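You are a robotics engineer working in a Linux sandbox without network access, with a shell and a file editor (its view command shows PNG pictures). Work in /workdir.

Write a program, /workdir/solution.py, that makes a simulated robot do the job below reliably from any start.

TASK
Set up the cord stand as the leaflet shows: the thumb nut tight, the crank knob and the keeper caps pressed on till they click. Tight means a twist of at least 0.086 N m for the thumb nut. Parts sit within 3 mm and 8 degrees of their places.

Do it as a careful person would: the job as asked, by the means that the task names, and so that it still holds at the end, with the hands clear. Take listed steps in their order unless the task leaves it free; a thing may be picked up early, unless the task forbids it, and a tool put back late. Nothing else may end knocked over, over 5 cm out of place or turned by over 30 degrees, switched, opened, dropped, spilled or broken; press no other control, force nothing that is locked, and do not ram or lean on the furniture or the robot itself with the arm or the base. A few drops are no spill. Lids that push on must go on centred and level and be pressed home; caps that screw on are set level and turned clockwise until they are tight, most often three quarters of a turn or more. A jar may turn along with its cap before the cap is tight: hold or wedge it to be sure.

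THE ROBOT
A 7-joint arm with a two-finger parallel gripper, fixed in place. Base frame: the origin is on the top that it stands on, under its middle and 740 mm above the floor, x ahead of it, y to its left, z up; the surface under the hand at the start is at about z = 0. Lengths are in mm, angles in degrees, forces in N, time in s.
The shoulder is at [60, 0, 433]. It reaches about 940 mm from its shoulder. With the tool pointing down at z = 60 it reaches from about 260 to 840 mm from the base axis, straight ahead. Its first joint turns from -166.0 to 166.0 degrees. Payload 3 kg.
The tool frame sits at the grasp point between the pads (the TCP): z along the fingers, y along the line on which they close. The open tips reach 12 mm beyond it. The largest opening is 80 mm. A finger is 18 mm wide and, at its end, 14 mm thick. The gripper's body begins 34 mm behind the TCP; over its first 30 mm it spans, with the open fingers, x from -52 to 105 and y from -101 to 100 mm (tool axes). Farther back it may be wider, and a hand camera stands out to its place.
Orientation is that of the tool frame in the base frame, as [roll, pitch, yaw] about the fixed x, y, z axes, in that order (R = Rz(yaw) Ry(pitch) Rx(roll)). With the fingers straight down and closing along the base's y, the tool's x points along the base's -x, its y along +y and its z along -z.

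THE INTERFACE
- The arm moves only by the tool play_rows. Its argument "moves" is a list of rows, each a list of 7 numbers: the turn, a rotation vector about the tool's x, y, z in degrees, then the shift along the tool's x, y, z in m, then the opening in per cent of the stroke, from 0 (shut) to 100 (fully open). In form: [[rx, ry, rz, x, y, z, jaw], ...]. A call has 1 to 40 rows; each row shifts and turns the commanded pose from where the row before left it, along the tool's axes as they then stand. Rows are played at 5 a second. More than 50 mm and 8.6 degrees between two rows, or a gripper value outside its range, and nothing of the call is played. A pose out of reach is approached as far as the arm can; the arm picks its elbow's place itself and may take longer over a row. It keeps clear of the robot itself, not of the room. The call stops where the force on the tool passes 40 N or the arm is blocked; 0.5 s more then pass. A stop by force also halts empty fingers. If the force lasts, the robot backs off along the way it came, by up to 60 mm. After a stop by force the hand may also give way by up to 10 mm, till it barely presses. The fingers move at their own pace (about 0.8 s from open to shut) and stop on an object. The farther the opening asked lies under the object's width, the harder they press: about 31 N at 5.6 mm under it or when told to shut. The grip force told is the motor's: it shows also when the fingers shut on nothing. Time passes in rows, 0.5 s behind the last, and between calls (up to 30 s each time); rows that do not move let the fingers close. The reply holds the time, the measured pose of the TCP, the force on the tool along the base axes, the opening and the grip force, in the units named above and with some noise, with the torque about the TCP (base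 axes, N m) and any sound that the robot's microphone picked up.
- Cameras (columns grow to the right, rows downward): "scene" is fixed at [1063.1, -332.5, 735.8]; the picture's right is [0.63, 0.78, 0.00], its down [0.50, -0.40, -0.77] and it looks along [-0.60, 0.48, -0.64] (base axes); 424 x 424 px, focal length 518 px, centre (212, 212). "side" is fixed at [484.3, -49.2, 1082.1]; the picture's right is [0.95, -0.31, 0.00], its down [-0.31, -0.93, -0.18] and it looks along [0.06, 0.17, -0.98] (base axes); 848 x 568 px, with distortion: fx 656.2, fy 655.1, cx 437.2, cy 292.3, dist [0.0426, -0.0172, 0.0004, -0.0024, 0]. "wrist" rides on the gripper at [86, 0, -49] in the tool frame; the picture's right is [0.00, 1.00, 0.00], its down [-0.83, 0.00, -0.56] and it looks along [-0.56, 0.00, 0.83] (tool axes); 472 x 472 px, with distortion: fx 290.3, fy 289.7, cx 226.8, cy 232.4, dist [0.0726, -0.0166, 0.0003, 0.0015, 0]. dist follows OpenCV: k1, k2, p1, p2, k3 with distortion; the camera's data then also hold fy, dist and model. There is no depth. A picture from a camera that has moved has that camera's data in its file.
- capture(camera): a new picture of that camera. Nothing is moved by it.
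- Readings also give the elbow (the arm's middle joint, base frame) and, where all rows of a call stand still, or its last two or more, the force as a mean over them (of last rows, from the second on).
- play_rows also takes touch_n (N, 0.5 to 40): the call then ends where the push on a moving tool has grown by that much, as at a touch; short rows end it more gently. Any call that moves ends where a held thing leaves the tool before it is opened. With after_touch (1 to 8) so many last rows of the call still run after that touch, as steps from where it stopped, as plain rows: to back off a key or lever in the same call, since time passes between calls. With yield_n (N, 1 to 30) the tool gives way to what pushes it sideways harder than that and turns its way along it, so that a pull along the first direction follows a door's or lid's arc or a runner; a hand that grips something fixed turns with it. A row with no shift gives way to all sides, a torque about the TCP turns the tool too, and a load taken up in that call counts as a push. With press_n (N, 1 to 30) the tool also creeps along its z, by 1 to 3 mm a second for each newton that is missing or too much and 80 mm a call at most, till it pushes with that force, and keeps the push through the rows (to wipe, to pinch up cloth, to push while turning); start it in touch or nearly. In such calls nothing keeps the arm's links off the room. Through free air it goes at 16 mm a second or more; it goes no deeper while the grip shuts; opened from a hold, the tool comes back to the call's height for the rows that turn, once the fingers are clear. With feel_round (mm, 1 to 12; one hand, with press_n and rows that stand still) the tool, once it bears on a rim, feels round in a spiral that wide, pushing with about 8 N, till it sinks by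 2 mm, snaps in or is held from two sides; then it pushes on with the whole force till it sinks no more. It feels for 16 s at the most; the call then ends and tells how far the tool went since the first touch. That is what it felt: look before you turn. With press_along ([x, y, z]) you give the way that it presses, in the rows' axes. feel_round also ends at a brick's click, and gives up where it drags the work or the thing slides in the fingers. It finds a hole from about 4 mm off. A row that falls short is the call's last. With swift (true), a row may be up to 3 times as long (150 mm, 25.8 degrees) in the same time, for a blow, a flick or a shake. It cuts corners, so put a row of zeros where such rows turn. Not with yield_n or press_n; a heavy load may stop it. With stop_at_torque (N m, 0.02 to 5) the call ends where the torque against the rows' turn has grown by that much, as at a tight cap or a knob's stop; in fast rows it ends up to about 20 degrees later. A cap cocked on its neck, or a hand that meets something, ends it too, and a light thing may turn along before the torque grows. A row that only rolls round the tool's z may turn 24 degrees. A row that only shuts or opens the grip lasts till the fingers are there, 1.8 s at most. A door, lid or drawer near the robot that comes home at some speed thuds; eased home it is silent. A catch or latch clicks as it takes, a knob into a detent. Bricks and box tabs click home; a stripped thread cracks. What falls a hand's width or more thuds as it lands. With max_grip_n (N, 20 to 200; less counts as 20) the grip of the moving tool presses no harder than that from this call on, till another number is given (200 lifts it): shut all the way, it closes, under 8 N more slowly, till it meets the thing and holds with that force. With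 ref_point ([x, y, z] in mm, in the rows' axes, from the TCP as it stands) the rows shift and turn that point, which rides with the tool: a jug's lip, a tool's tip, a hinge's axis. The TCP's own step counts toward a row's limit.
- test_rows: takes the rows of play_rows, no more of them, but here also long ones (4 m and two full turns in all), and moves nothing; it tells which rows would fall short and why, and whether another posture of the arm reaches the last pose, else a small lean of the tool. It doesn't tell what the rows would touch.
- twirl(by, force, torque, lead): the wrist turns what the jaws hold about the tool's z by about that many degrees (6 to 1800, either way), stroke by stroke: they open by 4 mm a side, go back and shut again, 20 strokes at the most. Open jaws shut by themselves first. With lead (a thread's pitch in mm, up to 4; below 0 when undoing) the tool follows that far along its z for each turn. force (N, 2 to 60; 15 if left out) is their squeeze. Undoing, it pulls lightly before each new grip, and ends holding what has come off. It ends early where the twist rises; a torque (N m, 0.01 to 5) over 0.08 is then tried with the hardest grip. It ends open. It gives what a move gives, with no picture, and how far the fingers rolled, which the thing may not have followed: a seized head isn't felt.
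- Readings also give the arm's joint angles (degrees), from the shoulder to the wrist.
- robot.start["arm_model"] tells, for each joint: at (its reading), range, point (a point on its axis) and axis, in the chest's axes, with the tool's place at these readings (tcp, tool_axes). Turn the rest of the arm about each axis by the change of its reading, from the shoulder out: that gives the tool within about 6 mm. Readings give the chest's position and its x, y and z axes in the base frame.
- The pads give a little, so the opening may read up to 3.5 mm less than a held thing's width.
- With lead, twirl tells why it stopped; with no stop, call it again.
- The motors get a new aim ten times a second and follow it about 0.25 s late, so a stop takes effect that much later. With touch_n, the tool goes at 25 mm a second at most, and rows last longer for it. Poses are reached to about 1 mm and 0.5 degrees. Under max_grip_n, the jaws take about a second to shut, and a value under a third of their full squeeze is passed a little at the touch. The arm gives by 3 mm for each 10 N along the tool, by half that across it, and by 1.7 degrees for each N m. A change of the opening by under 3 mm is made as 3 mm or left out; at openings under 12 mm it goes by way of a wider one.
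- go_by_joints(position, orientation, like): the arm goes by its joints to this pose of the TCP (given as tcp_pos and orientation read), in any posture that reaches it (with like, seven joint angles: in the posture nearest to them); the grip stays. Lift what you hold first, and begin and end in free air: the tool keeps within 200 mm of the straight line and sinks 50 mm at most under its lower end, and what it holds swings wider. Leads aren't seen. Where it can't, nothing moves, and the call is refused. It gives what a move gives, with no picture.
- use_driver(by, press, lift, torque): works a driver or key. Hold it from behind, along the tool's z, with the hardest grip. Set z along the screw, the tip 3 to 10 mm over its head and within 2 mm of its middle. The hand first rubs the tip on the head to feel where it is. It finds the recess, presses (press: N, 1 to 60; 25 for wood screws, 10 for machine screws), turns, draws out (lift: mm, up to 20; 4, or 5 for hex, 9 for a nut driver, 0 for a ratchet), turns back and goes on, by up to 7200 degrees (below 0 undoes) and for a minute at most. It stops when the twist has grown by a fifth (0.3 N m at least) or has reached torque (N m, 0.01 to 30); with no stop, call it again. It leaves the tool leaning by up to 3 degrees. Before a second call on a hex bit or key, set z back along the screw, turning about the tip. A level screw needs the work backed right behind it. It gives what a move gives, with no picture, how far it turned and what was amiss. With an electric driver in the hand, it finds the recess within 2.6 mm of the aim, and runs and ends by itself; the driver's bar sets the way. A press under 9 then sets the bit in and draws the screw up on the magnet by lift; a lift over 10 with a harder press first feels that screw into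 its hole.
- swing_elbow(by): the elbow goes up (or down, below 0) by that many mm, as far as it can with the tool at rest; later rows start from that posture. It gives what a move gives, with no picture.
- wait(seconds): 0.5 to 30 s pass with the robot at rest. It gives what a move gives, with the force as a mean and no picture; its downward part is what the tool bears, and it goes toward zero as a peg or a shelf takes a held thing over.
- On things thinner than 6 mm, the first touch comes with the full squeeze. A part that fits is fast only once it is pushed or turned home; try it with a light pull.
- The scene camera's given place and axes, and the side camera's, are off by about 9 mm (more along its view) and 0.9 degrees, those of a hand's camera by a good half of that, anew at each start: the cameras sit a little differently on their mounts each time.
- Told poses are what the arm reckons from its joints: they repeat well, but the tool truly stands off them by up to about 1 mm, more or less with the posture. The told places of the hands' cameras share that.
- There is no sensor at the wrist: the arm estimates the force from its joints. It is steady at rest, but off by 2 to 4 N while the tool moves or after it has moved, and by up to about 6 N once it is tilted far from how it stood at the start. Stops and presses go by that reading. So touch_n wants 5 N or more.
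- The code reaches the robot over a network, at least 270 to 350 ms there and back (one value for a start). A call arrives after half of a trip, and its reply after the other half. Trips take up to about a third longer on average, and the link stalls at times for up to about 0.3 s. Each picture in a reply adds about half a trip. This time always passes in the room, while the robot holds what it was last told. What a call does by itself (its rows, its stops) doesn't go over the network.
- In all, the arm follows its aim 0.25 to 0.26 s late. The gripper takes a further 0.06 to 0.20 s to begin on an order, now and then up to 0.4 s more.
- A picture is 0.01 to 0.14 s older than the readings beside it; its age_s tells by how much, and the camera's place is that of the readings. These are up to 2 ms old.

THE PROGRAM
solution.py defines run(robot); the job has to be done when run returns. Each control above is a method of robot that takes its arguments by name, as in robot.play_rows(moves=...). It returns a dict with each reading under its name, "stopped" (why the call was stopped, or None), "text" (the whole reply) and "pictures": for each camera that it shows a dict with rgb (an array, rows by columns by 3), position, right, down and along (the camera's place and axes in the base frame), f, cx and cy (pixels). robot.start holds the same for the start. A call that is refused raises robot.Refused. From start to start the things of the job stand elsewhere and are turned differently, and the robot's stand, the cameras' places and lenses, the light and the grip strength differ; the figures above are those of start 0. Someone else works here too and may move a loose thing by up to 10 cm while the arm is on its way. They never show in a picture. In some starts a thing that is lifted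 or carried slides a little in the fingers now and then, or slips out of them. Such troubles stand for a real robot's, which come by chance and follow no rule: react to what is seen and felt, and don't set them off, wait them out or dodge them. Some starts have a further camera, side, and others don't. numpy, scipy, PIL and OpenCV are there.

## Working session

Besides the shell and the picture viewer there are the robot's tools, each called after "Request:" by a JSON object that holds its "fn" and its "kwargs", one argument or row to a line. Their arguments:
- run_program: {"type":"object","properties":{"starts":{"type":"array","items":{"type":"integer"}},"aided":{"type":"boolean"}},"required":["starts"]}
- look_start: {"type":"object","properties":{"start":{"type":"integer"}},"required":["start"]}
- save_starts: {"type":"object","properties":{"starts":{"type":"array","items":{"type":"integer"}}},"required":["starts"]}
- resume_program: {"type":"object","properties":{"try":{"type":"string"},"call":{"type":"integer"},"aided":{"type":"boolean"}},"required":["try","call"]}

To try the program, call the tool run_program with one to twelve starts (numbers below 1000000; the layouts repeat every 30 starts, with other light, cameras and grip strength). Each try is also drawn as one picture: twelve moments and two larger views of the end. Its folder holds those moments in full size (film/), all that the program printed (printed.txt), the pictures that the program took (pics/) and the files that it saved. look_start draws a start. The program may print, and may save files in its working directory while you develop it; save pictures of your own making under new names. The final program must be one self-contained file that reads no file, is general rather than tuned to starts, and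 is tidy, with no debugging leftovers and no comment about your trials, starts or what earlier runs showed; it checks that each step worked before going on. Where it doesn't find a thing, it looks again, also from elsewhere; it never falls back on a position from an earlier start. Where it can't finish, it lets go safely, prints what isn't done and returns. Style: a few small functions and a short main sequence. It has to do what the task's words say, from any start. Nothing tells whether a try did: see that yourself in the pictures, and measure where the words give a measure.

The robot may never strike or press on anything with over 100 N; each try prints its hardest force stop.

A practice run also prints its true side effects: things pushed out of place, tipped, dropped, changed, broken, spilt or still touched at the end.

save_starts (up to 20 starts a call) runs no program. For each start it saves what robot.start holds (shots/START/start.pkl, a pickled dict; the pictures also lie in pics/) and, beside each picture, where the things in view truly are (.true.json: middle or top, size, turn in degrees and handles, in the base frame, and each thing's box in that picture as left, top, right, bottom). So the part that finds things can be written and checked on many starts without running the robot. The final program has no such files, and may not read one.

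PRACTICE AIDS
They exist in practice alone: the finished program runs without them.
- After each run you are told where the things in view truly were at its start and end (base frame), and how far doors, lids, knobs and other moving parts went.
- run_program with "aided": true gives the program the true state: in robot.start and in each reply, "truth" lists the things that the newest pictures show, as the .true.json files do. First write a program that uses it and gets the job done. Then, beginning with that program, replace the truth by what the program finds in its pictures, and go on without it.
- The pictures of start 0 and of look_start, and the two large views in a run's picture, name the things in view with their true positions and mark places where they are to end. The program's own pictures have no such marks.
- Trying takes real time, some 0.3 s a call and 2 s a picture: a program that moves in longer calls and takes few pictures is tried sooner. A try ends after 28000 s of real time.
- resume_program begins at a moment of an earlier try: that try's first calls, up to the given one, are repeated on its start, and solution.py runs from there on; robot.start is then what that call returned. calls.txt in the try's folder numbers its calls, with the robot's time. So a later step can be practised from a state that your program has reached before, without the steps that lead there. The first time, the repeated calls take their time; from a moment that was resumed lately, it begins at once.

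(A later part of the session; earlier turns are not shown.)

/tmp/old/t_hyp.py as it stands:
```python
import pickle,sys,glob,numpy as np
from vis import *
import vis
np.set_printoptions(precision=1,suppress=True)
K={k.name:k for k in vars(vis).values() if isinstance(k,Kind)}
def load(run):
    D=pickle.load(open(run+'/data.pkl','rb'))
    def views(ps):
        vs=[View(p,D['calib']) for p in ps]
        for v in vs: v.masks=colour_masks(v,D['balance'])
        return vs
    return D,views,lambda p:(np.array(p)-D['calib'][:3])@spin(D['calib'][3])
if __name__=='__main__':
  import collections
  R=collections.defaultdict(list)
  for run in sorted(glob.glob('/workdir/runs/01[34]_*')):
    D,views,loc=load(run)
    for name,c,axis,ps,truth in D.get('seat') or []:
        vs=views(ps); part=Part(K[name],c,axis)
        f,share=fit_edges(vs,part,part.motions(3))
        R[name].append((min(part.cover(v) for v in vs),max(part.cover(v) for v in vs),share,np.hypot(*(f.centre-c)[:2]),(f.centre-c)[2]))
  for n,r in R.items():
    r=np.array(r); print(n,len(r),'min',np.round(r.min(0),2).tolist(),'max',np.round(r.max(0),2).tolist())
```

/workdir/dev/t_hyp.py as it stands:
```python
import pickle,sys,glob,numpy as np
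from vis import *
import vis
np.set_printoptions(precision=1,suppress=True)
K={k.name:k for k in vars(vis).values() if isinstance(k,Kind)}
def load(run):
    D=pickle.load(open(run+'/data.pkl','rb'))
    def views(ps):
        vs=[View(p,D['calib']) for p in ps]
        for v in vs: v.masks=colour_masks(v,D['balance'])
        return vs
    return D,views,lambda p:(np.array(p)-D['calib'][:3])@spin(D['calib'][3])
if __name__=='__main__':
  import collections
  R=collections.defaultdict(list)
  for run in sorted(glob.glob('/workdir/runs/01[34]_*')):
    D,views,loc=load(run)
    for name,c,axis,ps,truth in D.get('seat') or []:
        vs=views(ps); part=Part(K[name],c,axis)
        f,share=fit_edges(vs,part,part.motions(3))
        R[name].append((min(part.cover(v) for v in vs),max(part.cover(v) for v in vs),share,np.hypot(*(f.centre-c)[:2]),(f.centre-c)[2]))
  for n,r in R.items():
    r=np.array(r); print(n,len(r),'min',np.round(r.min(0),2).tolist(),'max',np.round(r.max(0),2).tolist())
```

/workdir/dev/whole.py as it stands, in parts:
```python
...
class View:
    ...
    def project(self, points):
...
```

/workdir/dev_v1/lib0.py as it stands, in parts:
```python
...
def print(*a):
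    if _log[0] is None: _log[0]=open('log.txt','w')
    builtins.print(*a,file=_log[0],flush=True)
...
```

Request:
{"fn": "run_program", "kwargs": {
  "starts": [92,97,100,101,102,105,107,112],
  "aided": true
}}

```text
start 92: the program ran to its end; ended at 2289 s after 1220 calls; force stops 0; side effects: none; picture: runs/046_start92/film.png
truly, at the start (base frame, mm): cord spool middle [779.0, 307.0, 37.0], turned 26.0 degrees; guide eye middle [689.0, 379.0, 33.0], turned -45.0 degrees; tension disc middle [376.0, 72.0, 19.0], turned -135.0 degrees; cord spool middle [674.0, 152.0, 33.0], turned -162.0 degrees; guide eye middle [640.0, 329.0, 33.0], turned -45.0 degrees; tension disc middle [337.0, 33.0, 19.0], turned -135.0 degrees; tension spring middle [247.0, 97.0, 8.0], turned -101.0 degrees; measuring wheel middle [441.0, -26.0, 21.0], turned -86.0 degrees; pinch roller middle [234.0, -34.0, 7.0], turned -42.0 degrees; thumb nut middle [348.0, 205.0, 7.0], turned -55.0 degrees; crank knob middle [279.0, 71.0, 17.0], turned -12.0 degrees; keeper cap middle [609.0, 511.0, 8.0], turned 15.0 degrees; keeper cap middle [604.0, 434.0, 17.0], turned -69.0 degrees; keeper cap middle [392.0, 222.0, 17.0], turned 47.0 degrees; cord stand base middle [516.0, 184.0, 51.0], turned -135.0 degrees; cord stand parts board middle [516.0, 184.0, 10.0], turned -135.0 degrees
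truly, at the end (base frame, mm): cord spool middle [612.0, 227.0, 51.0], turned 26.0 degrees; guide eye middle [523.0, 234.0, 47.0], turned -135.0 degrees; tension disc middle [515.0, 184.0, 52.0], turned -120.0 degrees; cord spool middle [558.0, 281.0, 51.0], turned -92.0 degrees; guide eye middle [565.0, 192.0, 47.0], turned 45.0 degrees; tension disc middle [514.0, 184.0, 58.0], turned -135.0 degrees; tension spring middle [514.0, 183.0, 69.0], turned -9.0 degrees; measuring wheel middle [474.0, 114.0, 61.0], turned -138.0 degrees; pinch roller middle [435.0, 152.0, 56.0], turned -92.0 degrees; thumb nut middle [515.0, 183.0, 83.0], turned -10.0 degrees; crank knob middle [453.0, 95.0, 74.0], turned 9.0 degrees; keeper cap middle [474.0, 114.0, 81.0], turned 30.0 degrees; keeper cap middle [558.0, 281.0, 88.0], turned -52.0 degrees; keeper cap middle [612.0, 227.0, 88.0], turned 47.0 degrees; cord stand base middle [516.0, 185.0, 51.0], turned -135.0 degrees; cord stand parts board middle [516.0, 184.0, 10.0], turned -135.0 degrees
guide eye: the part has slipped
tension disc: the part has slipped
thumb nut: the part has slipped
keeper cap: the part has slipped
The cord stand is set up.

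start 97: the program ran to its end; ended at 2532 s after 1302 calls; force stops 0; side effects: none; picture: runs/046_start97/film.png
truly, at the start (base frame, mm): cord spool middle [737.0, 269.0, 37.0], turned -135.0 degrees; guide eye middle [689.0, 308.0, 33.0], turned -45.0 degrees; tension disc middle [376.0, 2.0, 19.0], turned -135.0 degrees; cord spool middle [692.0, 198.0, 37.0], turned -135.0 degrees; guide eye middle [640.0, 258.0, 33.0], turned -45.0 degrees; tension disc middle [337.0, -37.0, 19.0], turned -135.0 degrees; tension spring middle [266.0, -80.0, 5.0], turned -45.0 degrees; measuring wheel middle [415.0, -80.0, 21.0], turned -135.0 degrees; pinch roller middle [180.0, 30.0, 7.0], turned -17.0 degrees; thumb nut middle [479.0, 257.0, 10.0], turned 0.0 degrees; crank knob middle [218.0, -43.0, 8.0], turned -176.0 degrees; keeper cap middle [670.0, 500.0, 8.0], turned -170.0 degrees; keeper cap middle [683.0, 397.0, 8.0], turned 13.0 degrees; keeper cap middle [383.0, 143.0, 17.0], turned -116.0 degrees; cord stand base middle [516.0, 113.0, 51.0], turned -135.0 degrees; cord stand parts board middle [516.0, 113.0, 10.0], turned -135.0 degrees
truly, at the end (base frame, mm): cord spool middle [613.0, 156.0, 51.0], turned -120.0 degrees; guide eye middle [566.0, 120.0, 47.0], turned -134.0 degrees; tension disc middle [515.0, 112.0, 52.0], turned -105.0 degrees; cord spool middle [559.0, 210.0, 51.0], turned -105.0 degrees; guide eye middle [524.0, 163.0, 47.0], turned 45.0 degrees; tension disc middle [515.0, 112.0, 58.0], turned -105.0 degrees; tension spring middle [515.0, 111.0, 69.0], turned -53.0 degrees; measuring wheel middle [474.0, 43.0, 61.0], turned -136.0 degrees; pinch roller middle [436.0, 81.0, 56.0], turned -48.0 degrees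; thumb nut middle [515.0, 112.0, 83.0], turned 42.0 degrees; crank knob middle [454.0, 24.0, 74.0], turned -56.0 degrees; keeper cap middle [474.0, 43.0, 81.0], turned 46.0 degrees; keeper cap middle [559.0, 210.0, 88.0], turned 13.0 degrees; keeper cap middle [613.0, 156.0, 88.0], turned -131.0 degrees; cord stand base middle [517.0, 113.0, 51.0], turned -135.0 degrees; cord stand parts board middle [517.0, 113.0, 10.0], turned -135.0 degrees
guide eye: the part has slipped
tension disc: the part has slipped
spring: the fingers did not find the part
measuring wheel: the part has slipped
crank knob: the part is no longer there
cord spool: the part has slipped
The cord stand is set up.

start 100: the program ran to its end; ended at 2600 s after 1387 calls; force stops 0; side effects: none; picture: runs/046_start100/film.png
truly, at the start (base frame, mm): cord spool middle [779.0, 309.0, 37.0], turned 36.0 degrees; guide eye middle [689.0, 378.0, 33.0], turned -45.0 degrees; tension disc middle [376.0, 72.0, 19.0], turned -135.0 degrees; cord spool middle [659.0, 133.0, 33.0], turned -153.0 degrees; guide eye middle [640.0, 329.0, 33.0], turned -45.0 degrees; tension disc middle [337.0, 33.0, 19.0], turned -135.0 degrees; tension spring middle [254.0, -22.0, 8.0], turned -13.0 degrees; measuring wheel middle [433.0, -33.0, 21.0], turned 94.0 degrees; pinch roller middle [171.0, 105.0, 7.0], turned -154.0 degrees; thumb nut middle [482.0, 388.0, 7.0], turned -41.0 degrees; crank knob middle [299.0, 16.0, 17.0], turned -87.0 degrees; keeper cap middle [656.0, 419.0, 17.0], turned 176.0 degrees; keeper cap middle [601.0, 501.0, 8.0], turned -38.0 degrees; keeper cap middle [522.0, 414.0, 8.0], turned -154.0 degrees; blue cloth middle [394.0, -287.0, 22.0], its own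 corners [[397.0, -321.0, 9.0], [298.0, -390.0, 10.0], [393.0, -363.0, 25.0], [396.0, -176.0, 1.0]], 21% lying open; cord stand leaflet middle [707.0, -7.0, 133.0], turned -135.0 degrees
truly, at the end (base frame, mm): cord spool middle [613.0, 227.0, 51.0], turned 36.0 degrees; guide eye middle [566.0, 191.0, 47.0], turned 45.0 degrees; tension disc middle [515.0, 182.0, 52.0], turned -120.0 degrees; cord spool middle [559.0, 280.0, 51.0], turned -67.0 degrees; guide eye middle [524.0, 233.0, 47.0], turned -135.0 degrees; tension disc middle [515.0, 182.0, 58.0], turned -135.0 degrees; tension spring middle [516.0, 182.0, 69.0], turned 21.0 degrees; measuring wheel middle [474.0, 113.0, 61.0], turned -133.0 degrees; pinch roller middle [436.0, 151.0, 56.0], turned -109.0 degrees; thumb nut middle [515.0, 182.0, 83.0], turned -73.0 degrees; crank knob middle [455.0, 93.0, 74.0], turned 123.0 degrees; keeper cap middle [613.0, 226.0, 88.0], turned 176.0 degrees; keeper cap middle [559.0, 280.0, 88.0], turned 22.0 degrees; keeper cap middle [474.0, 113.0, 81.0], turned 133.0 degrees; cord stand base middle [517.0, 184.0, 51.0], turned -135.0 degrees; cord stand parts board middle [517.0, 184.0, 10.0], turned -135.0 degrees
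guide eye: the part has slipped
tension disc: the fingers did not find the part
spring: the part has slipped
spring: the part is no longer there
pinch roller: the part has slipped
measuring wheel: the part has slipped
measuring wheel: the part has slipped
crank knob: the part has slipped
The cord stand is set up.

start 101: the program ran to its end; ended at 2486 s after 1394 calls; force stops 10, the hardest at 41 N; side effects: none; picture: runs/046_start101/film.png
truly, at the start (base frame, mm): cord spool middle [830.0, 229.0, 33.0], turned -151.0 degrees; guide eye middle [689.0, 308.0, 33.0], turned -45.0 degrees; tension disc middle [376.0, 1.0, 19.0], turned -135.0 degrees; cord spool middle [671.0, 81.0, 34.0], turned 55.0 degrees; guide eye middle [640.0, 258.0, 33.0], turned -45.0 degrees; tension disc middle [337.0, -37.0, 19.0], turned -135.0 degrees; tension spring middle [216.0, -163.0, 8.0], turned 35.0 degrees; measuring wheel middle [415.0, -80.0, 21.0], turned -135.0 degrees; pinch roller middle [236.0, -3.0, 16.0], turned -37.0 degrees; thumb nut middle [371.0, 220.0, 7.0], turned -65.0 degrees; crank knob middle [213.0, 52.0, 8.0], turned 127.0 degrees; keeper cap middle [565.0, 434.0, 8.0], turned -31.0 degrees; keeper cap middle [558.0, 371.0, 8.0], turned -86.0 degrees; keeper cap middle [374.0, 284.0, 8.0], turned 177.0 degrees
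truly, at the end (base frame, mm): cord spool middle [852.0, 204.0, 26.0], turned -137.0 degrees; guide eye middle [530.0, 166.0, 47.0], turned -135.0 degrees; tension disc middle [367.0, 30.0, 12.0], turned -152.0 degrees; cord spool middle [683.0, 65.0, 26.0], turned 42.0 degrees; guide eye middle [572.0, 123.0, 47.0], turned 45.0 degrees; tension disc middle [521.0, 116.0, 52.0], turned 165.0 degrees; tension spring middle [216.0, -163.0, 8.0], turned 35.0 degrees; measuring wheel middle [392.0, -20.0, 20.0], turned 165.0 degrees; pinch roller middle [246.0, 9.0, 16.0], turned -37.0 degrees; thumb nut middle [371.0, 220.0, 7.0], turned -65.0 degrees; crank knob middle [213.0, 52.0, 8.0], turned 127.0 degrees; keeper cap middle [565.0, 434.0, 8.0], turned -31.0 degrees; keeper cap middle [558.0, 371.0, 8.0], turned -86.0 degrees; keeper cap middle [374.0, 284.0, 8.0], turned 177.0 degrees; cord stand base middle [522.0, 117.0, 51.0], turned -136.0 degrees; cord stand parts board middle [526.0, 120.0, 10.0], turned -136.0 degrees
guide eye: the part has slipped
guide eye: the part does not stay upright
guide eye: the part does not stay upright
guide eye: the hand has no room or does not reach there
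guide eye: the hand has no room or does not reach there
tension disc: the part has slipped
tension disc: the fingers did not find the part
tension disc: the fingers did not find the part
tension disc: the fingers did not get down to the part
tension disc: the fingers did not get down to the part
tension disc: the fingers did not find the part
tension disc: the fingers did not get down to the part
tension disc: the fingers did not find the part
tension disc: the fingers did not get down to the part
tension disc: the fingers did not find the part
tension disc: the fingers did not get down to the part
Stopped: the tension disc could not be mounted. Not mounted: tension disc, spring, thumb nut, pinch roller, measuring wheel, crank knob, cord spool, cord spool, keeper cap, keeper cap, keeper cap

start 102: the program ran to its end; ended at 2669 s after 1612 calls; force stops 0; side effects: none; picture: runs/046_start102/film.png
truly, at the start (base frame, mm): cord spool middle [771.0, 355.0, 37.0], turned -60.0 degrees; guide eye middle [689.0, 379.0, 33.0], turned -45.0 degrees; tension disc middle [376.0, 72.0, 19.0], turned -135.0 degrees; cord spool middle [772.0, 234.0, 32.0], turned 47.0 degrees; guide eye middle [640.0, 329.0, 33.0], turned -45.0 degrees; tension disc middle [337.0, 33.0, 19.0], turned -135.0 degrees; tension spring middle [286.0, 25.0, 17.0], turned 40.0 degrees; measuring wheel middle [429.0, -20.0, 21.0], turned -14.0 degrees; pinch roller middle [232.0, -79.0, 7.0], turned 41.0 degrees; thumb nut middle [399.0, 209.0, 16.0], turned -137.0 degrees; crank knob middle [228.0, 139.0, 8.0], turned -4.0 degrees; keeper cap middle [586.0, 444.0, 8.0], turned -158.0 degrees; keeper cap middle [707.0, 423.0, 17.0], turned -176.0 degrees; keeper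 cap middle [465.0, 332.0, 10.0], turned 51.0 degrees; blue cloth middle [394.0, -287.0, 22.0], its own corners [[397.0, -321.0, 9.0], [298.0, -390.0, 10.0], [393.0, -363.0, 25.0], [396.0, -176.0, 1.0]], 21% lying open; cord stand leaflet middle [681.0, -49.0, 133.0], turned -134.0 degrees
truly, at the end (base frame, mm): cord spool middle [771.0, 355.0, 37.0], turned -60.0 degrees; guide eye middle [566.0, 191.0, 47.0], turned 45.0 degrees; tension disc middle [515.0, 182.0, 52.0], turned -126.0 degrees; cord spool middle [772.0, 234.0, 32.0], turned 47.0 degrees; guide eye middle [523.0, 234.0, 47.0], turned 45.0 degrees; tension disc middle [515.0, 182.0, 58.0], turned -124.0 degrees; tension spring middle [516.0, 181.0, 69.0], turned -35.0 degrees; measuring wheel middle [429.0, -20.0, 21.0], turned -14.0 degrees; pinch roller middle [232.0, -79.0, 7.0], turned 41.0 degrees; thumb nut middle [515.0, 182.0, 84.0], turned -155.0 degrees; crank knob middle [228.0, 139.0, 8.0], turned -4.0 degrees; keeper cap middle [586.0, 444.0, 8.0], turned -158.0 degrees; keeper cap middle [707.0, 423.0, 17.0], turned -176.0 degrees; keeper cap middle [465.0, 332.0, 10.0], turned 51.0 degrees; cord stand leaflet middle [681.0, -49.0, 133.0], turned -134.0 degrees; cord stand base middle [516.0, 184.0, 51.0], turned -135.0 degrees
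guide eye: the part has slipped
tension disc: the part has slipped
thumb nut: the fingers did not find the part
thumb nut: the nut does not get tight
thumb nut: no thumb nut was found
thumb nut: no thumb nut was found
thumb nut: no thumb nut was found
thumb nut: no thumb nut was found
thumb nut: no thumb nut was found
thumb nut: no thumb nut was found
thumb nut: no thumb nut was found
thumb nut: no thumb nut was found
Stopped: the thumb nut could not be mounted. Not mounted: thumb nut, pinch roller, measuring wheel, crank knob, cord spool, cord spool, keeper cap, keeper cap, keeper cap

start 105: the program ran to its end; ended at 2188 s after 1102 calls; force stops 0; side effects: none; picture: runs/046_start105/film.png
truly, at the start (base frame, mm): cord spool middle [369.0, 17.0, 37.0], turned -46.0 degrees; guide eye middle [329.0, -18.0, 33.0], turned 45.0 degrees; tension disc middle [635.0, -331.0, 19.0], turned -45.0 degrees; cord spool middle [439.0, -15.0, 37.0], turned -45.0 degrees; guide eye middle [378.0, -67.0, 33.0], turned 45.0 degrees; tension disc middle [674.0, -370.0, 19.0], turned -45.0 degrees; tension spring middle [581.0, -517.0, 8.0], turned 105.0 degrees; measuring wheel middle [716.0, -292.0, 21.0], turned -45.0 degrees; pinch roller middle [733.0, -432.0, 7.0], turned 123.0 degrees; thumb nut middle [491.0, -397.0, 7.0], turned 141.0 degrees; crank knob middle [574.0, -457.0, 8.0], turned 56.0 degrees; keeper cap middle [216.0, -19.0, 8.0], turned -95.0 degrees; keeper cap middle [276.0, -21.0, 17.0], turned -3.0 degrees; keeper cap middle [257.0, -203.0, 8.0], turned 117.0 degrees; cord stand base middle [523.0, -191.0, 51.0], turned -45.0 degrees; cord stand parts board middle [523.0, -191.0, 10.0], turned -45.0 degrees
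truly, at the end (base frame, mm): cord spool middle [427.0, -148.0, 51.0], turned 9.0 degrees; guide eye middle [474.0, -184.0, 47.0], turned -45.0 degrees; tension disc middle [525.0, -192.0, 52.0], turned -31.0 degrees; cord spool middle [481.0, -95.0, 51.0], turned -30.0 degrees; guide eye middle [517.0, -142.0, 47.0], turned -45.0 degrees; tension disc middle [525.0, -193.0, 58.0], turned 43.0 degrees; tension spring middle [525.0, -192.0, 69.0], turned -168.0 degrees; measuring wheel middle [594.0, -234.0, 61.0], turned -34.0 degrees; pinch roller middle [556.0, -272.0, 56.0], turned 162.0 degrees; thumb nut middle [525.0, -193.0, 83.0], turned 137.0 degrees; crank knob middle [617.0, -250.0, 74.0], turned -176.0 degrees; keeper cap middle [216.0, -19.0, 8.0], turned -95.0 degrees; keeper cap middle [439.0, -182.0, 31.0], turned -18.0 degrees; keeper cap middle [257.0, -203.0, 8.0], turned 117.0 degrees; cord stand base middle [523.0, -191.0, 51.0], turned -45.0 degrees; cord stand parts board middle [523.0, -191.0, 10.0], turned -45.0 degrees
tension disc: the fingers did not find the part
spring: the part has slipped
cord spool: the part has slipped
cord spool: the part has slipped
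keeper cap: the part has slipped
keeper cap: the hand has no room or does not reach there
keeper cap: the hand has no room or does not reach there
keeper cap: the hand has no room or does not reach there
keeper cap: the hand has no room or does not reach there
keeper cap: the hand has no room or does not reach there
keeper cap: the hand has no room or does not reach there
keeper cap: the hand has no room or does not reach there
keeper cap: the hand has no room or does not reach there
keeper cap: the hand has no room or does not reach there
Stopped: the keeper cap could not be mounted. Not mounted: keeper cap, keeper cap, keeper cap

start 107: the program ran to its end; ended at 2781 s after 1709 calls; force stops 1, the hardest at 40 N; side effects: none; picture: runs/046_start107/film.png
truly, at the start (base frame, mm): cord spool middle [212.0, 285.0, 37.0], turned -72.0 degrees; guide eye middle [245.0, 220.0, 33.0], turned 90.0 degrees; tension disc middle [683.0, 215.0, 19.0], turned 0.0 degrees; cord spool middle [320.0, 265.0, 37.0], turned -89.0 degrees; guide eye middle [315.0, 220.0, 33.0], turned 90.0 degrees; tension disc middle [738.0, 215.0, 19.0], turned 0.0 degrees; tension spring middle [760.0, 40.0, 8.0], turned -176.0 degrees; measuring wheel middle [713.0, 300.0, 21.0], turned 0.0 degrees; pinch roller middle [842.0, 82.0, 7.0], turned -31.0 degrees; thumb nut middle [565.0, 108.0, 11.0], turned -163.0 degrees; crank knob middle [747.0, 128.0, 17.0], turned -79.0 degrees; keeper cap middle [218.0, 101.0, 8.0], turned 125.0 degrees; keeper cap middle [302.0, 49.0, 8.0], turned -3.0 degrees; keeper cap middle [414.0, 104.0, 12.0], turned -83.0 degrees; cord stand leaflet middle [435.0, 517.0, 133.0], turned 0.0 degrees; green handle middle [90.0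, 435.0, 30.0], turned 0.0 degrees
truly, at the end (base frame, mm): cord spool middle [212.0, 285.0, 37.0], turned -72.0 degrees; guide eye middle [465.0, 265.0, 47.0], turned 0.0 degrees; tension disc middle [507.0, 235.0, 52.0], turned -1.0 degrees; cord spool middle [320.0, 265.0, 37.0], turned -89.0 degrees; guide eye middle [465.0, 205.0, 47.0], turned 180.0 degrees; tension disc middle [507.0, 235.0, 58.0], turned -47.0 degrees; tension spring middle [506.0, 234.0, 69.0], turned -104.0 degrees; measuring wheel middle [713.0, 300.0, 21.0], turned 0.0 degrees; pinch roller middle [842.0, 82.0, 7.0], turned -31.0 degrees; thumb nut middle [507.0, 234.0, 84.0], turned 55.0 degrees; crank knob middle [748.0, 126.0, 17.0], turned -40.0 degrees; keeper cap middle [218.0, 101.0, 8.0], turned 125.0 degrees; keeper cap middle [302.0, 49.0, 8.0], turned -3.0 degrees; keeper cap middle [414.0, 104.0, 12.0], turned -83.0 degrees; cord stand base middle [505.0, 235.0, 51.0], turned 0.0 degrees; cord stand parts board middle [505.0, 235.0, 10.0], turned 0.0 degrees
guide eye: the part has slipped
tension disc: the part has slipped
thumb nut: the nut does not get tight
thumb nut: no thumb nut was found
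thumb nut: no thumb nut was found
thumb nut: no thumb nut was found
thumb nut: no thumb nut was found
thumb nut: no thumb nut was found
thumb nut: no thumb nut was found
thumb nut: no thumb nut was found
thumb nut: no thumb nut was found
thumb nut: no thumb nut was found
Stopped: the thumb nut could not be mounted. Not mounted: thumb nut, pinch roller, measuring wheel, crank knob, cord spool, cord spool, keeper cap, keeper cap, keeper cap

start 112: the program ran to its end; ended at 3731 s after 2432 calls; force stops 0; side effects: none; picture: runs/046_start112/film.png
truly, at the start (base frame, mm): cord spool middle [829.0, 270.0, 37.0], turned 176.0 degrees; guide eye middle [725.0, 343.0, 33.0], turned -45.0 degrees; tension disc middle [412.0, 37.0, 19.0], turned -135.0 degrees; cord spool middle [758.0, 204.0, 37.0], turned 106.0 degrees; guide eye middle [675.0, 294.0, 33.0], turned -45.0 degrees; tension disc middle [373.0, -2.0, 19.0], turned -135.0 degrees; tension spring middle [250.0, 0.0, 8.0], turned -80.0 degrees; measuring wheel middle [462.0, -77.0, 21.0], turned 151.0 degrees; pinch roller middle [281.0, 96.0, 7.0], turned 162.0 degrees; thumb nut middle [443.0, 199.0, 16.0], turned 39.0 degrees; crank knob middle [273.0, -71.0, 8.0], turned 23.0 degrees; keeper cap middle [711.0, 415.0, 17.0], turned -53.0 degrees; keeper cap middle [755.0, 453.0, 8.0], turned -78.0 degrees; keeper cap middle [506.0, 355.0, 8.0], turned -20.0 degrees; cord stand base middle [551.0, 149.0, 51.0], turned -135.0 degrees; cord stand parts board middle [551.0, 149.0, 10.0], turned -135.0 degrees
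truly, at the end (base frame, mm): cord spool middle [595.0, 245.0, 51.0], turned 163.0 degrees; guide eye middle [602.0, 156.0, 47.0], turned 45.0 degrees; tension disc middle [550.0, 147.0, 52.0], turned -105.0 degrees; cord spool middle [648.0, 191.0, 51.0], turned 106.0 degrees; guide eye middle [560.0, 198.0, 47.0], turned 45.0 degrees; tension disc middle [551.0, 148.0, 58.0], turned -75.0 degrees; tension spring middle [551.0, 147.0, 69.0], turned -12.0 degrees; measuring wheel middle [510.0, 78.0, 61.0], turned -135.0 degrees; pinch roller middle [472.0, 116.0, 56.0], turned 132.0 degrees; thumb nut middle [551.0, 147.0, 83.0], turned 36.0 degrees; crank knob middle [490.0, 58.0, 74.0], turned -46.0 degrees; keeper cap middle [648.0, 191.0, 88.0], turned -50.0 degrees; keeper cap middle [617.0, 213.0, 31.0], turned -14.0 degrees; keeper cap middle [595.0, 245.0, 88.0], turned -35.0 degrees; cord stand base middle [552.0, 149.0, 51.0], turned -135.0 degrees; cord stand parts board middle [552.0, 149.0, 10.0], turned -135.0 degrees
keeper cap: the fingers did not find the part
keeper cap: no keeper cap was found
keeper cap: no keeper cap was found
keeper cap: no keeper cap was found
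keeper cap: no keeper cap was found
keeper cap: no keeper cap was found
keeper cap: no keeper cap was found
keeper cap: no keeper cap was found
keeper cap: no keeper cap was found
keeper cap: no keeper cap was found
keeper cap: no keeper cap was found
Stopped: the keeper cap could not be mounted. Not mounted: keeper cap
```

```bash
cd /workdir/dev; for r in 046_start102 046_start107; do echo == $r; sed -n '/^> mount.*thumb nut/,/does not get tight/p' ../runs/$r/log.txt | awk '/does not get tight/{print; exit} {print}' | grep -E "hyp|> take|DROP|inhand|twirl|> lower|> push|press_n|TOUCH|!" | sed -E 's/ J \[[^]]*\]//; s/.press_along.: \[[^]]*\]//' | cut -c1-330; done; echo; grep -h twirl ../runs/046_start92/log.txt ../runs/046_start97/log.txt | sed -E 's/ J \[[^]]*\]//' | cut -c1-330
```

```text
== 046_start102
  hyp c-10.6 m4.6 t0 | c0.4 m13.3 t90 | c1.3 m12.8 t90 thumb nut@[  65.2 -100.9   14.7] t0 az0 truth d=[-0.3  0.7  1.3] tilt 0 yaw -2
> take G(c0 P([  65.2 -100.9   22.5] y90 l0) w25/43 lay0 h14 True) d398 rel-77 [call 414]
> lower  thumb nut 83 13.50 [0 15 30 45 60 75] [call 418]
! DROP thumb nut P([  5.3  -7.2 126.3] y174 l0) row 12/16
! lower TROUBLE the fingers did not find the part
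! mount TROUBLE the fingers did not find the part
  hyp c13.2 m21.3 t0 | c24.0 m18.0 t90 | c24.8 m15.6 t23 thumb nut@[ 0.3  4.6 19.4] t0 az0 truth d=[ 27.  -60.3  10.6] tilt 180 yaw -21
  hyp c-6.5 m6.0 t1 | c-1.0 m7.2 t30 | c-0.5 m6.0 t27 thumb nut@[ 26.6 -56.5  25.1] t1 az124 truth d=[0.8 0.8 4.9] tilt 180 yaw -21
> take G(c0 P([ 26.5 -56.5  34.6] y165 l0) w25/43 lay-0 h13 True) d447 rel3 [call 467]
> lower  thumb nut 83 13.50 [0 15 30 45 60 75] [call 471]
  inhand [('tension spring', array([ 0. , -1.9, 27.4]), 0), ('thumb nut', array([0.8, 0.2, 5.4]), 180)] tcp err [-0.2  0.3 -0.1]
> push_home  thumb nut 83 P([ 2.   0.  96.5] y-180 l0) [call 477]
  inhand [('tension spring', array([ 0. , -1.9, 27.4]), 0), ('thumb nut', array([0.8, 0.2, 5.4]), 180)] tcp err [-0.2  0.3 -0.1]
   #479 twirl 0 {'by': 720, 'force': 15, 'torque': 0.16, 'lead': 1.0} t=845 [514.1, 182.2, 96.8] F [-0.2, 0.2, 2.5] gap 37.3 0.1 ['fingers rolled: 720.0', 'strokes: 6']
   #480 twirl 0 {'by': 720, 'force': 15, 'torque': 0.16, 'lead': 1.0} t=895 [514.4, 182.1, 96.5] F [1.3, -0.1, 1.0] gap 36.4 0.0 ['fingers rolled: 720.0', 'strokes: 6']
   #481 twirl 0 {'by': 720, 'force': 15, 'torque': 0.16, 'lead': 1.0} t=946 [514.4, 182.1, 96.8] F [0.8, -1.1, 1.2] gap 36.4 0.1 ['fingers rolled: 720.0', 'strokes: 6']
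   #482 twirl 0 {'by': 720, 'force': 15, 'torque': 0.16, 'lead': 1.0} t=997 [515.3, 182.4, 96.8] F [0.2, -2.1, 1.8] gap 36.4 0.0 ['fingers rolled: 720.0', 'strokes: 6']
   #483 twirl 0 {'by': 720, 'force': 15, 'torque': 0.16, 'lead': 1.0} t=1048 [514.3, 182.2, 96.7] F [-0.7, -0.4, 2.7] gap 36.4 0.0 ['fingers rolled: 720.0', 'strokes: 6']
   #484 twirl 0 {'by': 720, 'force': 15, 'torque': 0.16, 'lead': 1.0} t=1099 [514.8, 182.0, 96.9] F [0.0, -2.0, 0.8] gap 36.4 0.0 ['fingers rolled: 720.0', 'strokes: 6']
   #485 twirl 0 {'by': 720, 'force': 15, 'torque': 0.16, 'lead': 1.0} t=1149 [515.0, 182.3, 96.2] F [-0.7, 0.1, 1.1] gap 36.4 0.0 ['fingers rolled: 720.0', 'strokes: 6']
   #486 twirl 0 {'by': 720, 'force': 15, 'torque': 0.16, 'lead': 1.0} t=1200 [515.0, 181.7, 96.7] F [0.5, -0.7, 1.6] gap 37.3 0.0 ['fingers rolled: 720.0', 'strokes: 6']
! tighten TROUBLE the nut does not get tight
== 046_start107
  hyp c-6.2 m10.1 t48 | c1.5 m13.4 t24 | c3.2 m15.7 t90 thumb nut@[  60.2 -126.8   10.8] t48 az-91 truth d=[-0.2 -0.3  0.2] tilt 47 yaw -163
> take G(c35 P([  60.1 -132.    18.3] y-91 l45) w25/43 lay-3 h13 False) d516 rel-102 [call 441]
! DROP thumb nut P([  61.1 -182.3   47.5] y32 l9) row 20/26
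   #453 play_rows 16 {'touch_n': 10} t=744 [565.3, 34.8, 35.9] F [-0.9, 0.6, 0.2] gap 0.0 13.0 ['stops so far: 1, the hardest at 40 N', 'stopped in row 4: TOUCH']
  hyp c-5.8 m8.1 t90 | c3.2 m17.7 t0 | c7.1 m13.1 t28 thumb nut@[  49.4 -197.4   11.7] t90 az16 truth d=[-0.3 -0.7  0.3] tilt 90 yaw -73
> take G(c46 P([  57.3 -195.    16.1] y16 l50) w25/43 lay-35 h16 False) d504 rel12 [call 476]
  hyp c-6.3 m9.1 t0 | c6.8 m6.3 t24 | c9.1 m14.7 t90 thumb nut@[  60.8 -197.3    2.5] t0 az0 truth d=[0.2 0.2 4.5] tilt 175 yaw 40
> take G(c0 P([  60.8 -197.3   13.5] y45 l0) w25/43 lay0 h14 True) d507 rel41 [call 507]
> lower  thumb nut 83 13.50 [0 15 30 45 60 75] [call 511]
  inhand [('tension spring', array([-1. ,  0.3, 27.9]), 0), ('thumb nut', array([-0.1,  0. ,  6.9]), 180)] tcp err [-0.1 -0.2  0.4]
> push_home  thumb nut 83 P([ 2.   0.  96.5] y75 l0) [call 517]
  inhand [('tension spring', array([-1. ,  0.3, 27.9]), 0), ('thumb nut', array([-0.1,  0. ,  6.9]), 180)] tcp err [-0.1 -0.2  0.4]
   #519 twirl 0 {'by': 720, 'force': 15, 'torque': 0.16, 'lead': 1.0} t=903 [506.8, 235.0, 95.1] F [0.0, 2.0, -0.6] gap 37.6 0.1 ['stops so far: 1, the hardest at 40 N', 'fingers rolled: 720.0', 'strokes: 5']
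   #520 twirl 0 {'by': 720, 'force': 15, 'torque': 0.16, 'lead': 1.0} t=952 [506.6, 234.5, 94.7] F [2.1, 1.6, 0.0] gap 37.4 0.0 ['stops so far: 1, the hardest at 40 N', 'fingers rolled: 720.0', 'strokes: 5']
   #521 twirl 0 {'by': 720, 'force': 15, 'torque': 0.16, 'lead': 1.0} t=1000 [507.1, 234.2, 95.4] F [1.6, 0.3, -1.2] gap 37.4 0.1 ['stops so far: 1, the hardest at 40 N', 'fingers rolled: 720.0', 'strokes: 5']
   #522 twirl 0 {'by': 720, 'force': 15, 'torque': 0.16, 'lead': 1.0} t=1049 [506.8, 234.9, 96.3] F [1.3, 0.7, 0.2] gap 37.3 0.0 ['stops so far: 1, the hardest at 40 N', 'fingers rolled: 720.0', 'strokes: 5']
   #523 twirl 0 {'by': 720, 'force': 15, 'torque': 0.16, 'lead': 1.0} t=1098 [507.6, 234.3, 97.0] F [-0.7, 2.1, -1.2] gap 37.2 0.1 ['stops so far: 1, the hardest at 40 N', 'fingers rolled: 720.0', 'strokes: 5']
   #524 twirl 0 {'by': 720, 'force': 15, 'torque': 0.16, 'lead': 1.0} t=1147 [507.1, 233.8, 96.9] F [1.7, 1.1, -0.7] gap 36.2 0.0 ['stops so far: 1, the hardest at 40 N', 'fingers rolled: 720.0', 'strokes: 5']
   #525 twirl 0 {'by': 720, 'force': 15, 'torque': 0.16, 'lead': 1.0} t=1196 [507.8, 234.5, 96.8] F [1.0, 2.5, 1.0] gap 36.2 0.0 ['stops so far: 1, the hardest at 40 N', 'fingers rolled: 720.0', 'strokes: 5']
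   #526 twirl 0 {'by': 720, 'force': 15, 'torque': 0.16, 'lead': 1.0} t=1245 [506.4, 234.7, 96.6] F [1.6, 2.3, 0.7] gap 36.2 0.0 ['stops so far: 1, the hardest at 40 N', 'fingers rolled: 720.0', 'strokes: 5']
! tighten TROUBLE the nut does not get tight

   #594 twirl 0 {'by': 720, 'force': 15, 'torque': 0.16, 'lead': 1.0} t=1067 [514.7, 183.6, 94.3] F [1.7, 0.8, 0.5] gap 37.9 0.1 ['fingers rolled: 720.0', 'strokes: 6']
   #595 twirl 0 {'by': 720, 'force': 15, 'torque': 0.16, 'lead': 1.0} t=1118 [514.3, 183.0, 92.3] F [2.8, 0.5, -0.1] gap 37.9 0.1 ['fingers rolled: 720.0', 'strokes: 6']
   #596 twirl 0 {'by': 720, 'force': 15, 'torque': 0.16, 'lead': 1.0} t=1170 [514.9, 183.7, 90.1] F [2.4, -2.8, -0.1] gap 37.7 0.0 ['fingers rolled: 720.0', 'strokes: 6']
   #597 twirl 0 {'by': 720, 'force': 15, 'torque': 0.16, 'lead': 1.0} t=1182 [515.1, 183.7, 90.0] F [2.9, -0.9, 0.5] gap 37.7 0.0 ['fingers rolled: 2.0', 'strokes: 2', 'stopped: the twist at the wrist rose to the torque asked for']
   #613 twirl 0 {'by': 720, 'force': 15, 'torque': 0.16, 'lead': 1.0} t=1144 [515.0, 112.2, 94.7] F [-0.4, -0.5, -0.7] gap 37.6 0.0 ['fingers rolled: 720.0', 'strokes: 5']
   #614 twirl 0 {'by': 720, 'force': 15, 'torque': 0.16, 'lead': 1.0} t=1194 [515.1, 112.4, 92.5] F [-2.4, 1.5, -2.4] gap 37.6 0.0 ['fingers rolled: 720.0', 'strokes: 5']
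   #615 twirl 0 {'by': 720, 'force': 15, 'torque': 0.16, 'lead': 1.0} t=1245 [514.8, 112.0, 89.6] F [-0.4, 0.2, -0.1] gap 36.6 0.0 ['fingers rolled: 720.0', 'strokes: 5']
   #616 twirl 0 {'by': 720, 'force': 15, 'torque': 0.16, 'lead': 1.0} t=1266 [515.3, 112.3, 89.6] F [1.4, 0.6, -1.3] gap 37.6 0.3 ['fingers rolled: 12.0', 'strokes: 2', 'stopped: the twist at the wrist rose to the torque asked for']
```

```bash
cd /workdir/dev; cat > t_flip.py <<'E'
from t_hyp import *
import collections
def cases(pats,names):
    for run in sorted(r for p in pats for r in glob.glob(f'/workdir/runs/{p}_*')):
        try: D,views,loc=load(run)
        except Exception: continue
        for i,(name,near,ps,truth) in enumerate(D['hyp'] or []):
            if name.split()[-1] not in names: continue
            T=[t for t in truth or [] if t['name'].split()[-1]==name.split()[-1]]
            t=min(T,key=lambda t:np.linalg.norm(loc(t['centre'])-near),default=None)
            if t is None or np.linalg.norm(loc(t['centre'])-near)>40: continue
            yield run,i,name,near,ps,t,loc(t['centre']),views
if __name__=='__main__':
    G=collections.defaultdict(list)
    for run,i,name,near,ps,t,c,views in cases(['044','045','046'],sys.argv[1].split(',')):
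        k=(name,int(round(t['tilt']/90)))
        if len(G[k])<3 and all(run!=g[0] for g in G[k]) and min(t['tilt']%90,90-t['tilt']%90)<8:
            row=[]
            for v in views(ps):
                u=np.int32(v.project(c)); row.append(np.pad(v.picture['rgb'],((32,32),(32,32),(0,0)))[u[1]:u[1]+64,u[0]:u[0]+64])
            G[k].append((run,np.hstack(row))); print(k,run[-12:],i,c,t['size'])
    rows=[np.hstack([g[1] for g in G[k]]+[np.zeros((64,192,3),np.uint8)]*(3-len(G[k]))) for k in sorted(G)]
    print(sorted(G)); cv2.imwrite('/tmp/a.png',cv2.resize(np.vstack(rows),None,fx=2.8,fy=2.8,interpolation=cv2.INTER_CUBIC)[...,::-1])
E
timeout 400 python3 t_flip.py nut,disc,roller
```

```text
('tension disc', 0) /044_start61 4 [178.4 -20.   19. ] [30.0, 30.0, 6.0]
('thumb nut', 0) /044_start61 9 [ -22.6 -180.9    7. ] [25.0, 25.0, 13.0]
('pinch roller', 0) /044_start61 10 [237.4 -67.   16. ] [24.0, 24.0, 14.0]
('tension disc', 0) /044_start66 7 [177.7 -19.5  19. ] [30.0, 30.0, 6.0]
('thumb nut', 0) /044_start66 12 [  51.  -102.1   16. ] [25.0, 25.0, 13.0]
('pinch roller', 0) /044_start66 13 [317.7 -38.    7. ] [24.0, 24.0, 14.0]
('tension disc', 0) /044_start67 2 [232.8 -19.2  19. ] [30.0, 30.0, 6.0]
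('thumb nut', 0) /044_start67 10 [ -91.4 -199.6    7. ] [25.0, 25.0, 13.0]
('pinch roller', 0) /044_start67 11 [ 296.2 -177.7    7. ] [24.0, 24.0, 14.0]
('thumb nut', 2) /045_start63 13 [ -6.8 -41.5  30. ] [25.0, 25.0, 13.0]
('tension disc', 2) /045_start69 5 [-157.6    4.4   12. ] [30.0, 30.0, 6.0]
('pinch roller', 2) /045_start69 12 [195.3   5.9  16. ] [24.0, 24.0, 14.0]
('tension disc', 2) /045_start71 5 [-12.6 -34.2  26. ] [30.0, 30.0, 6.0]
('thumb nut', 2) 046_start102 10 [ 27.3 -55.7  30. ] [25.0, 25.0, 13.0]
('thumb nut', 1) 046_start107 10 [  49.1 -198.1   12. ] [25.0, 25.0, 13.0]
('thumb nut', 2) 046_start107 11 [  61.1 -197.1    7. ] [25.0, 25.0, 13.0]
[('pinch roller', 0), ('pinch roller', 2), ('tension disc', 0), ('tension disc', 2), ('thumb nut', 0), ('thumb nut', 1), ('thumb nut', 2)]
```

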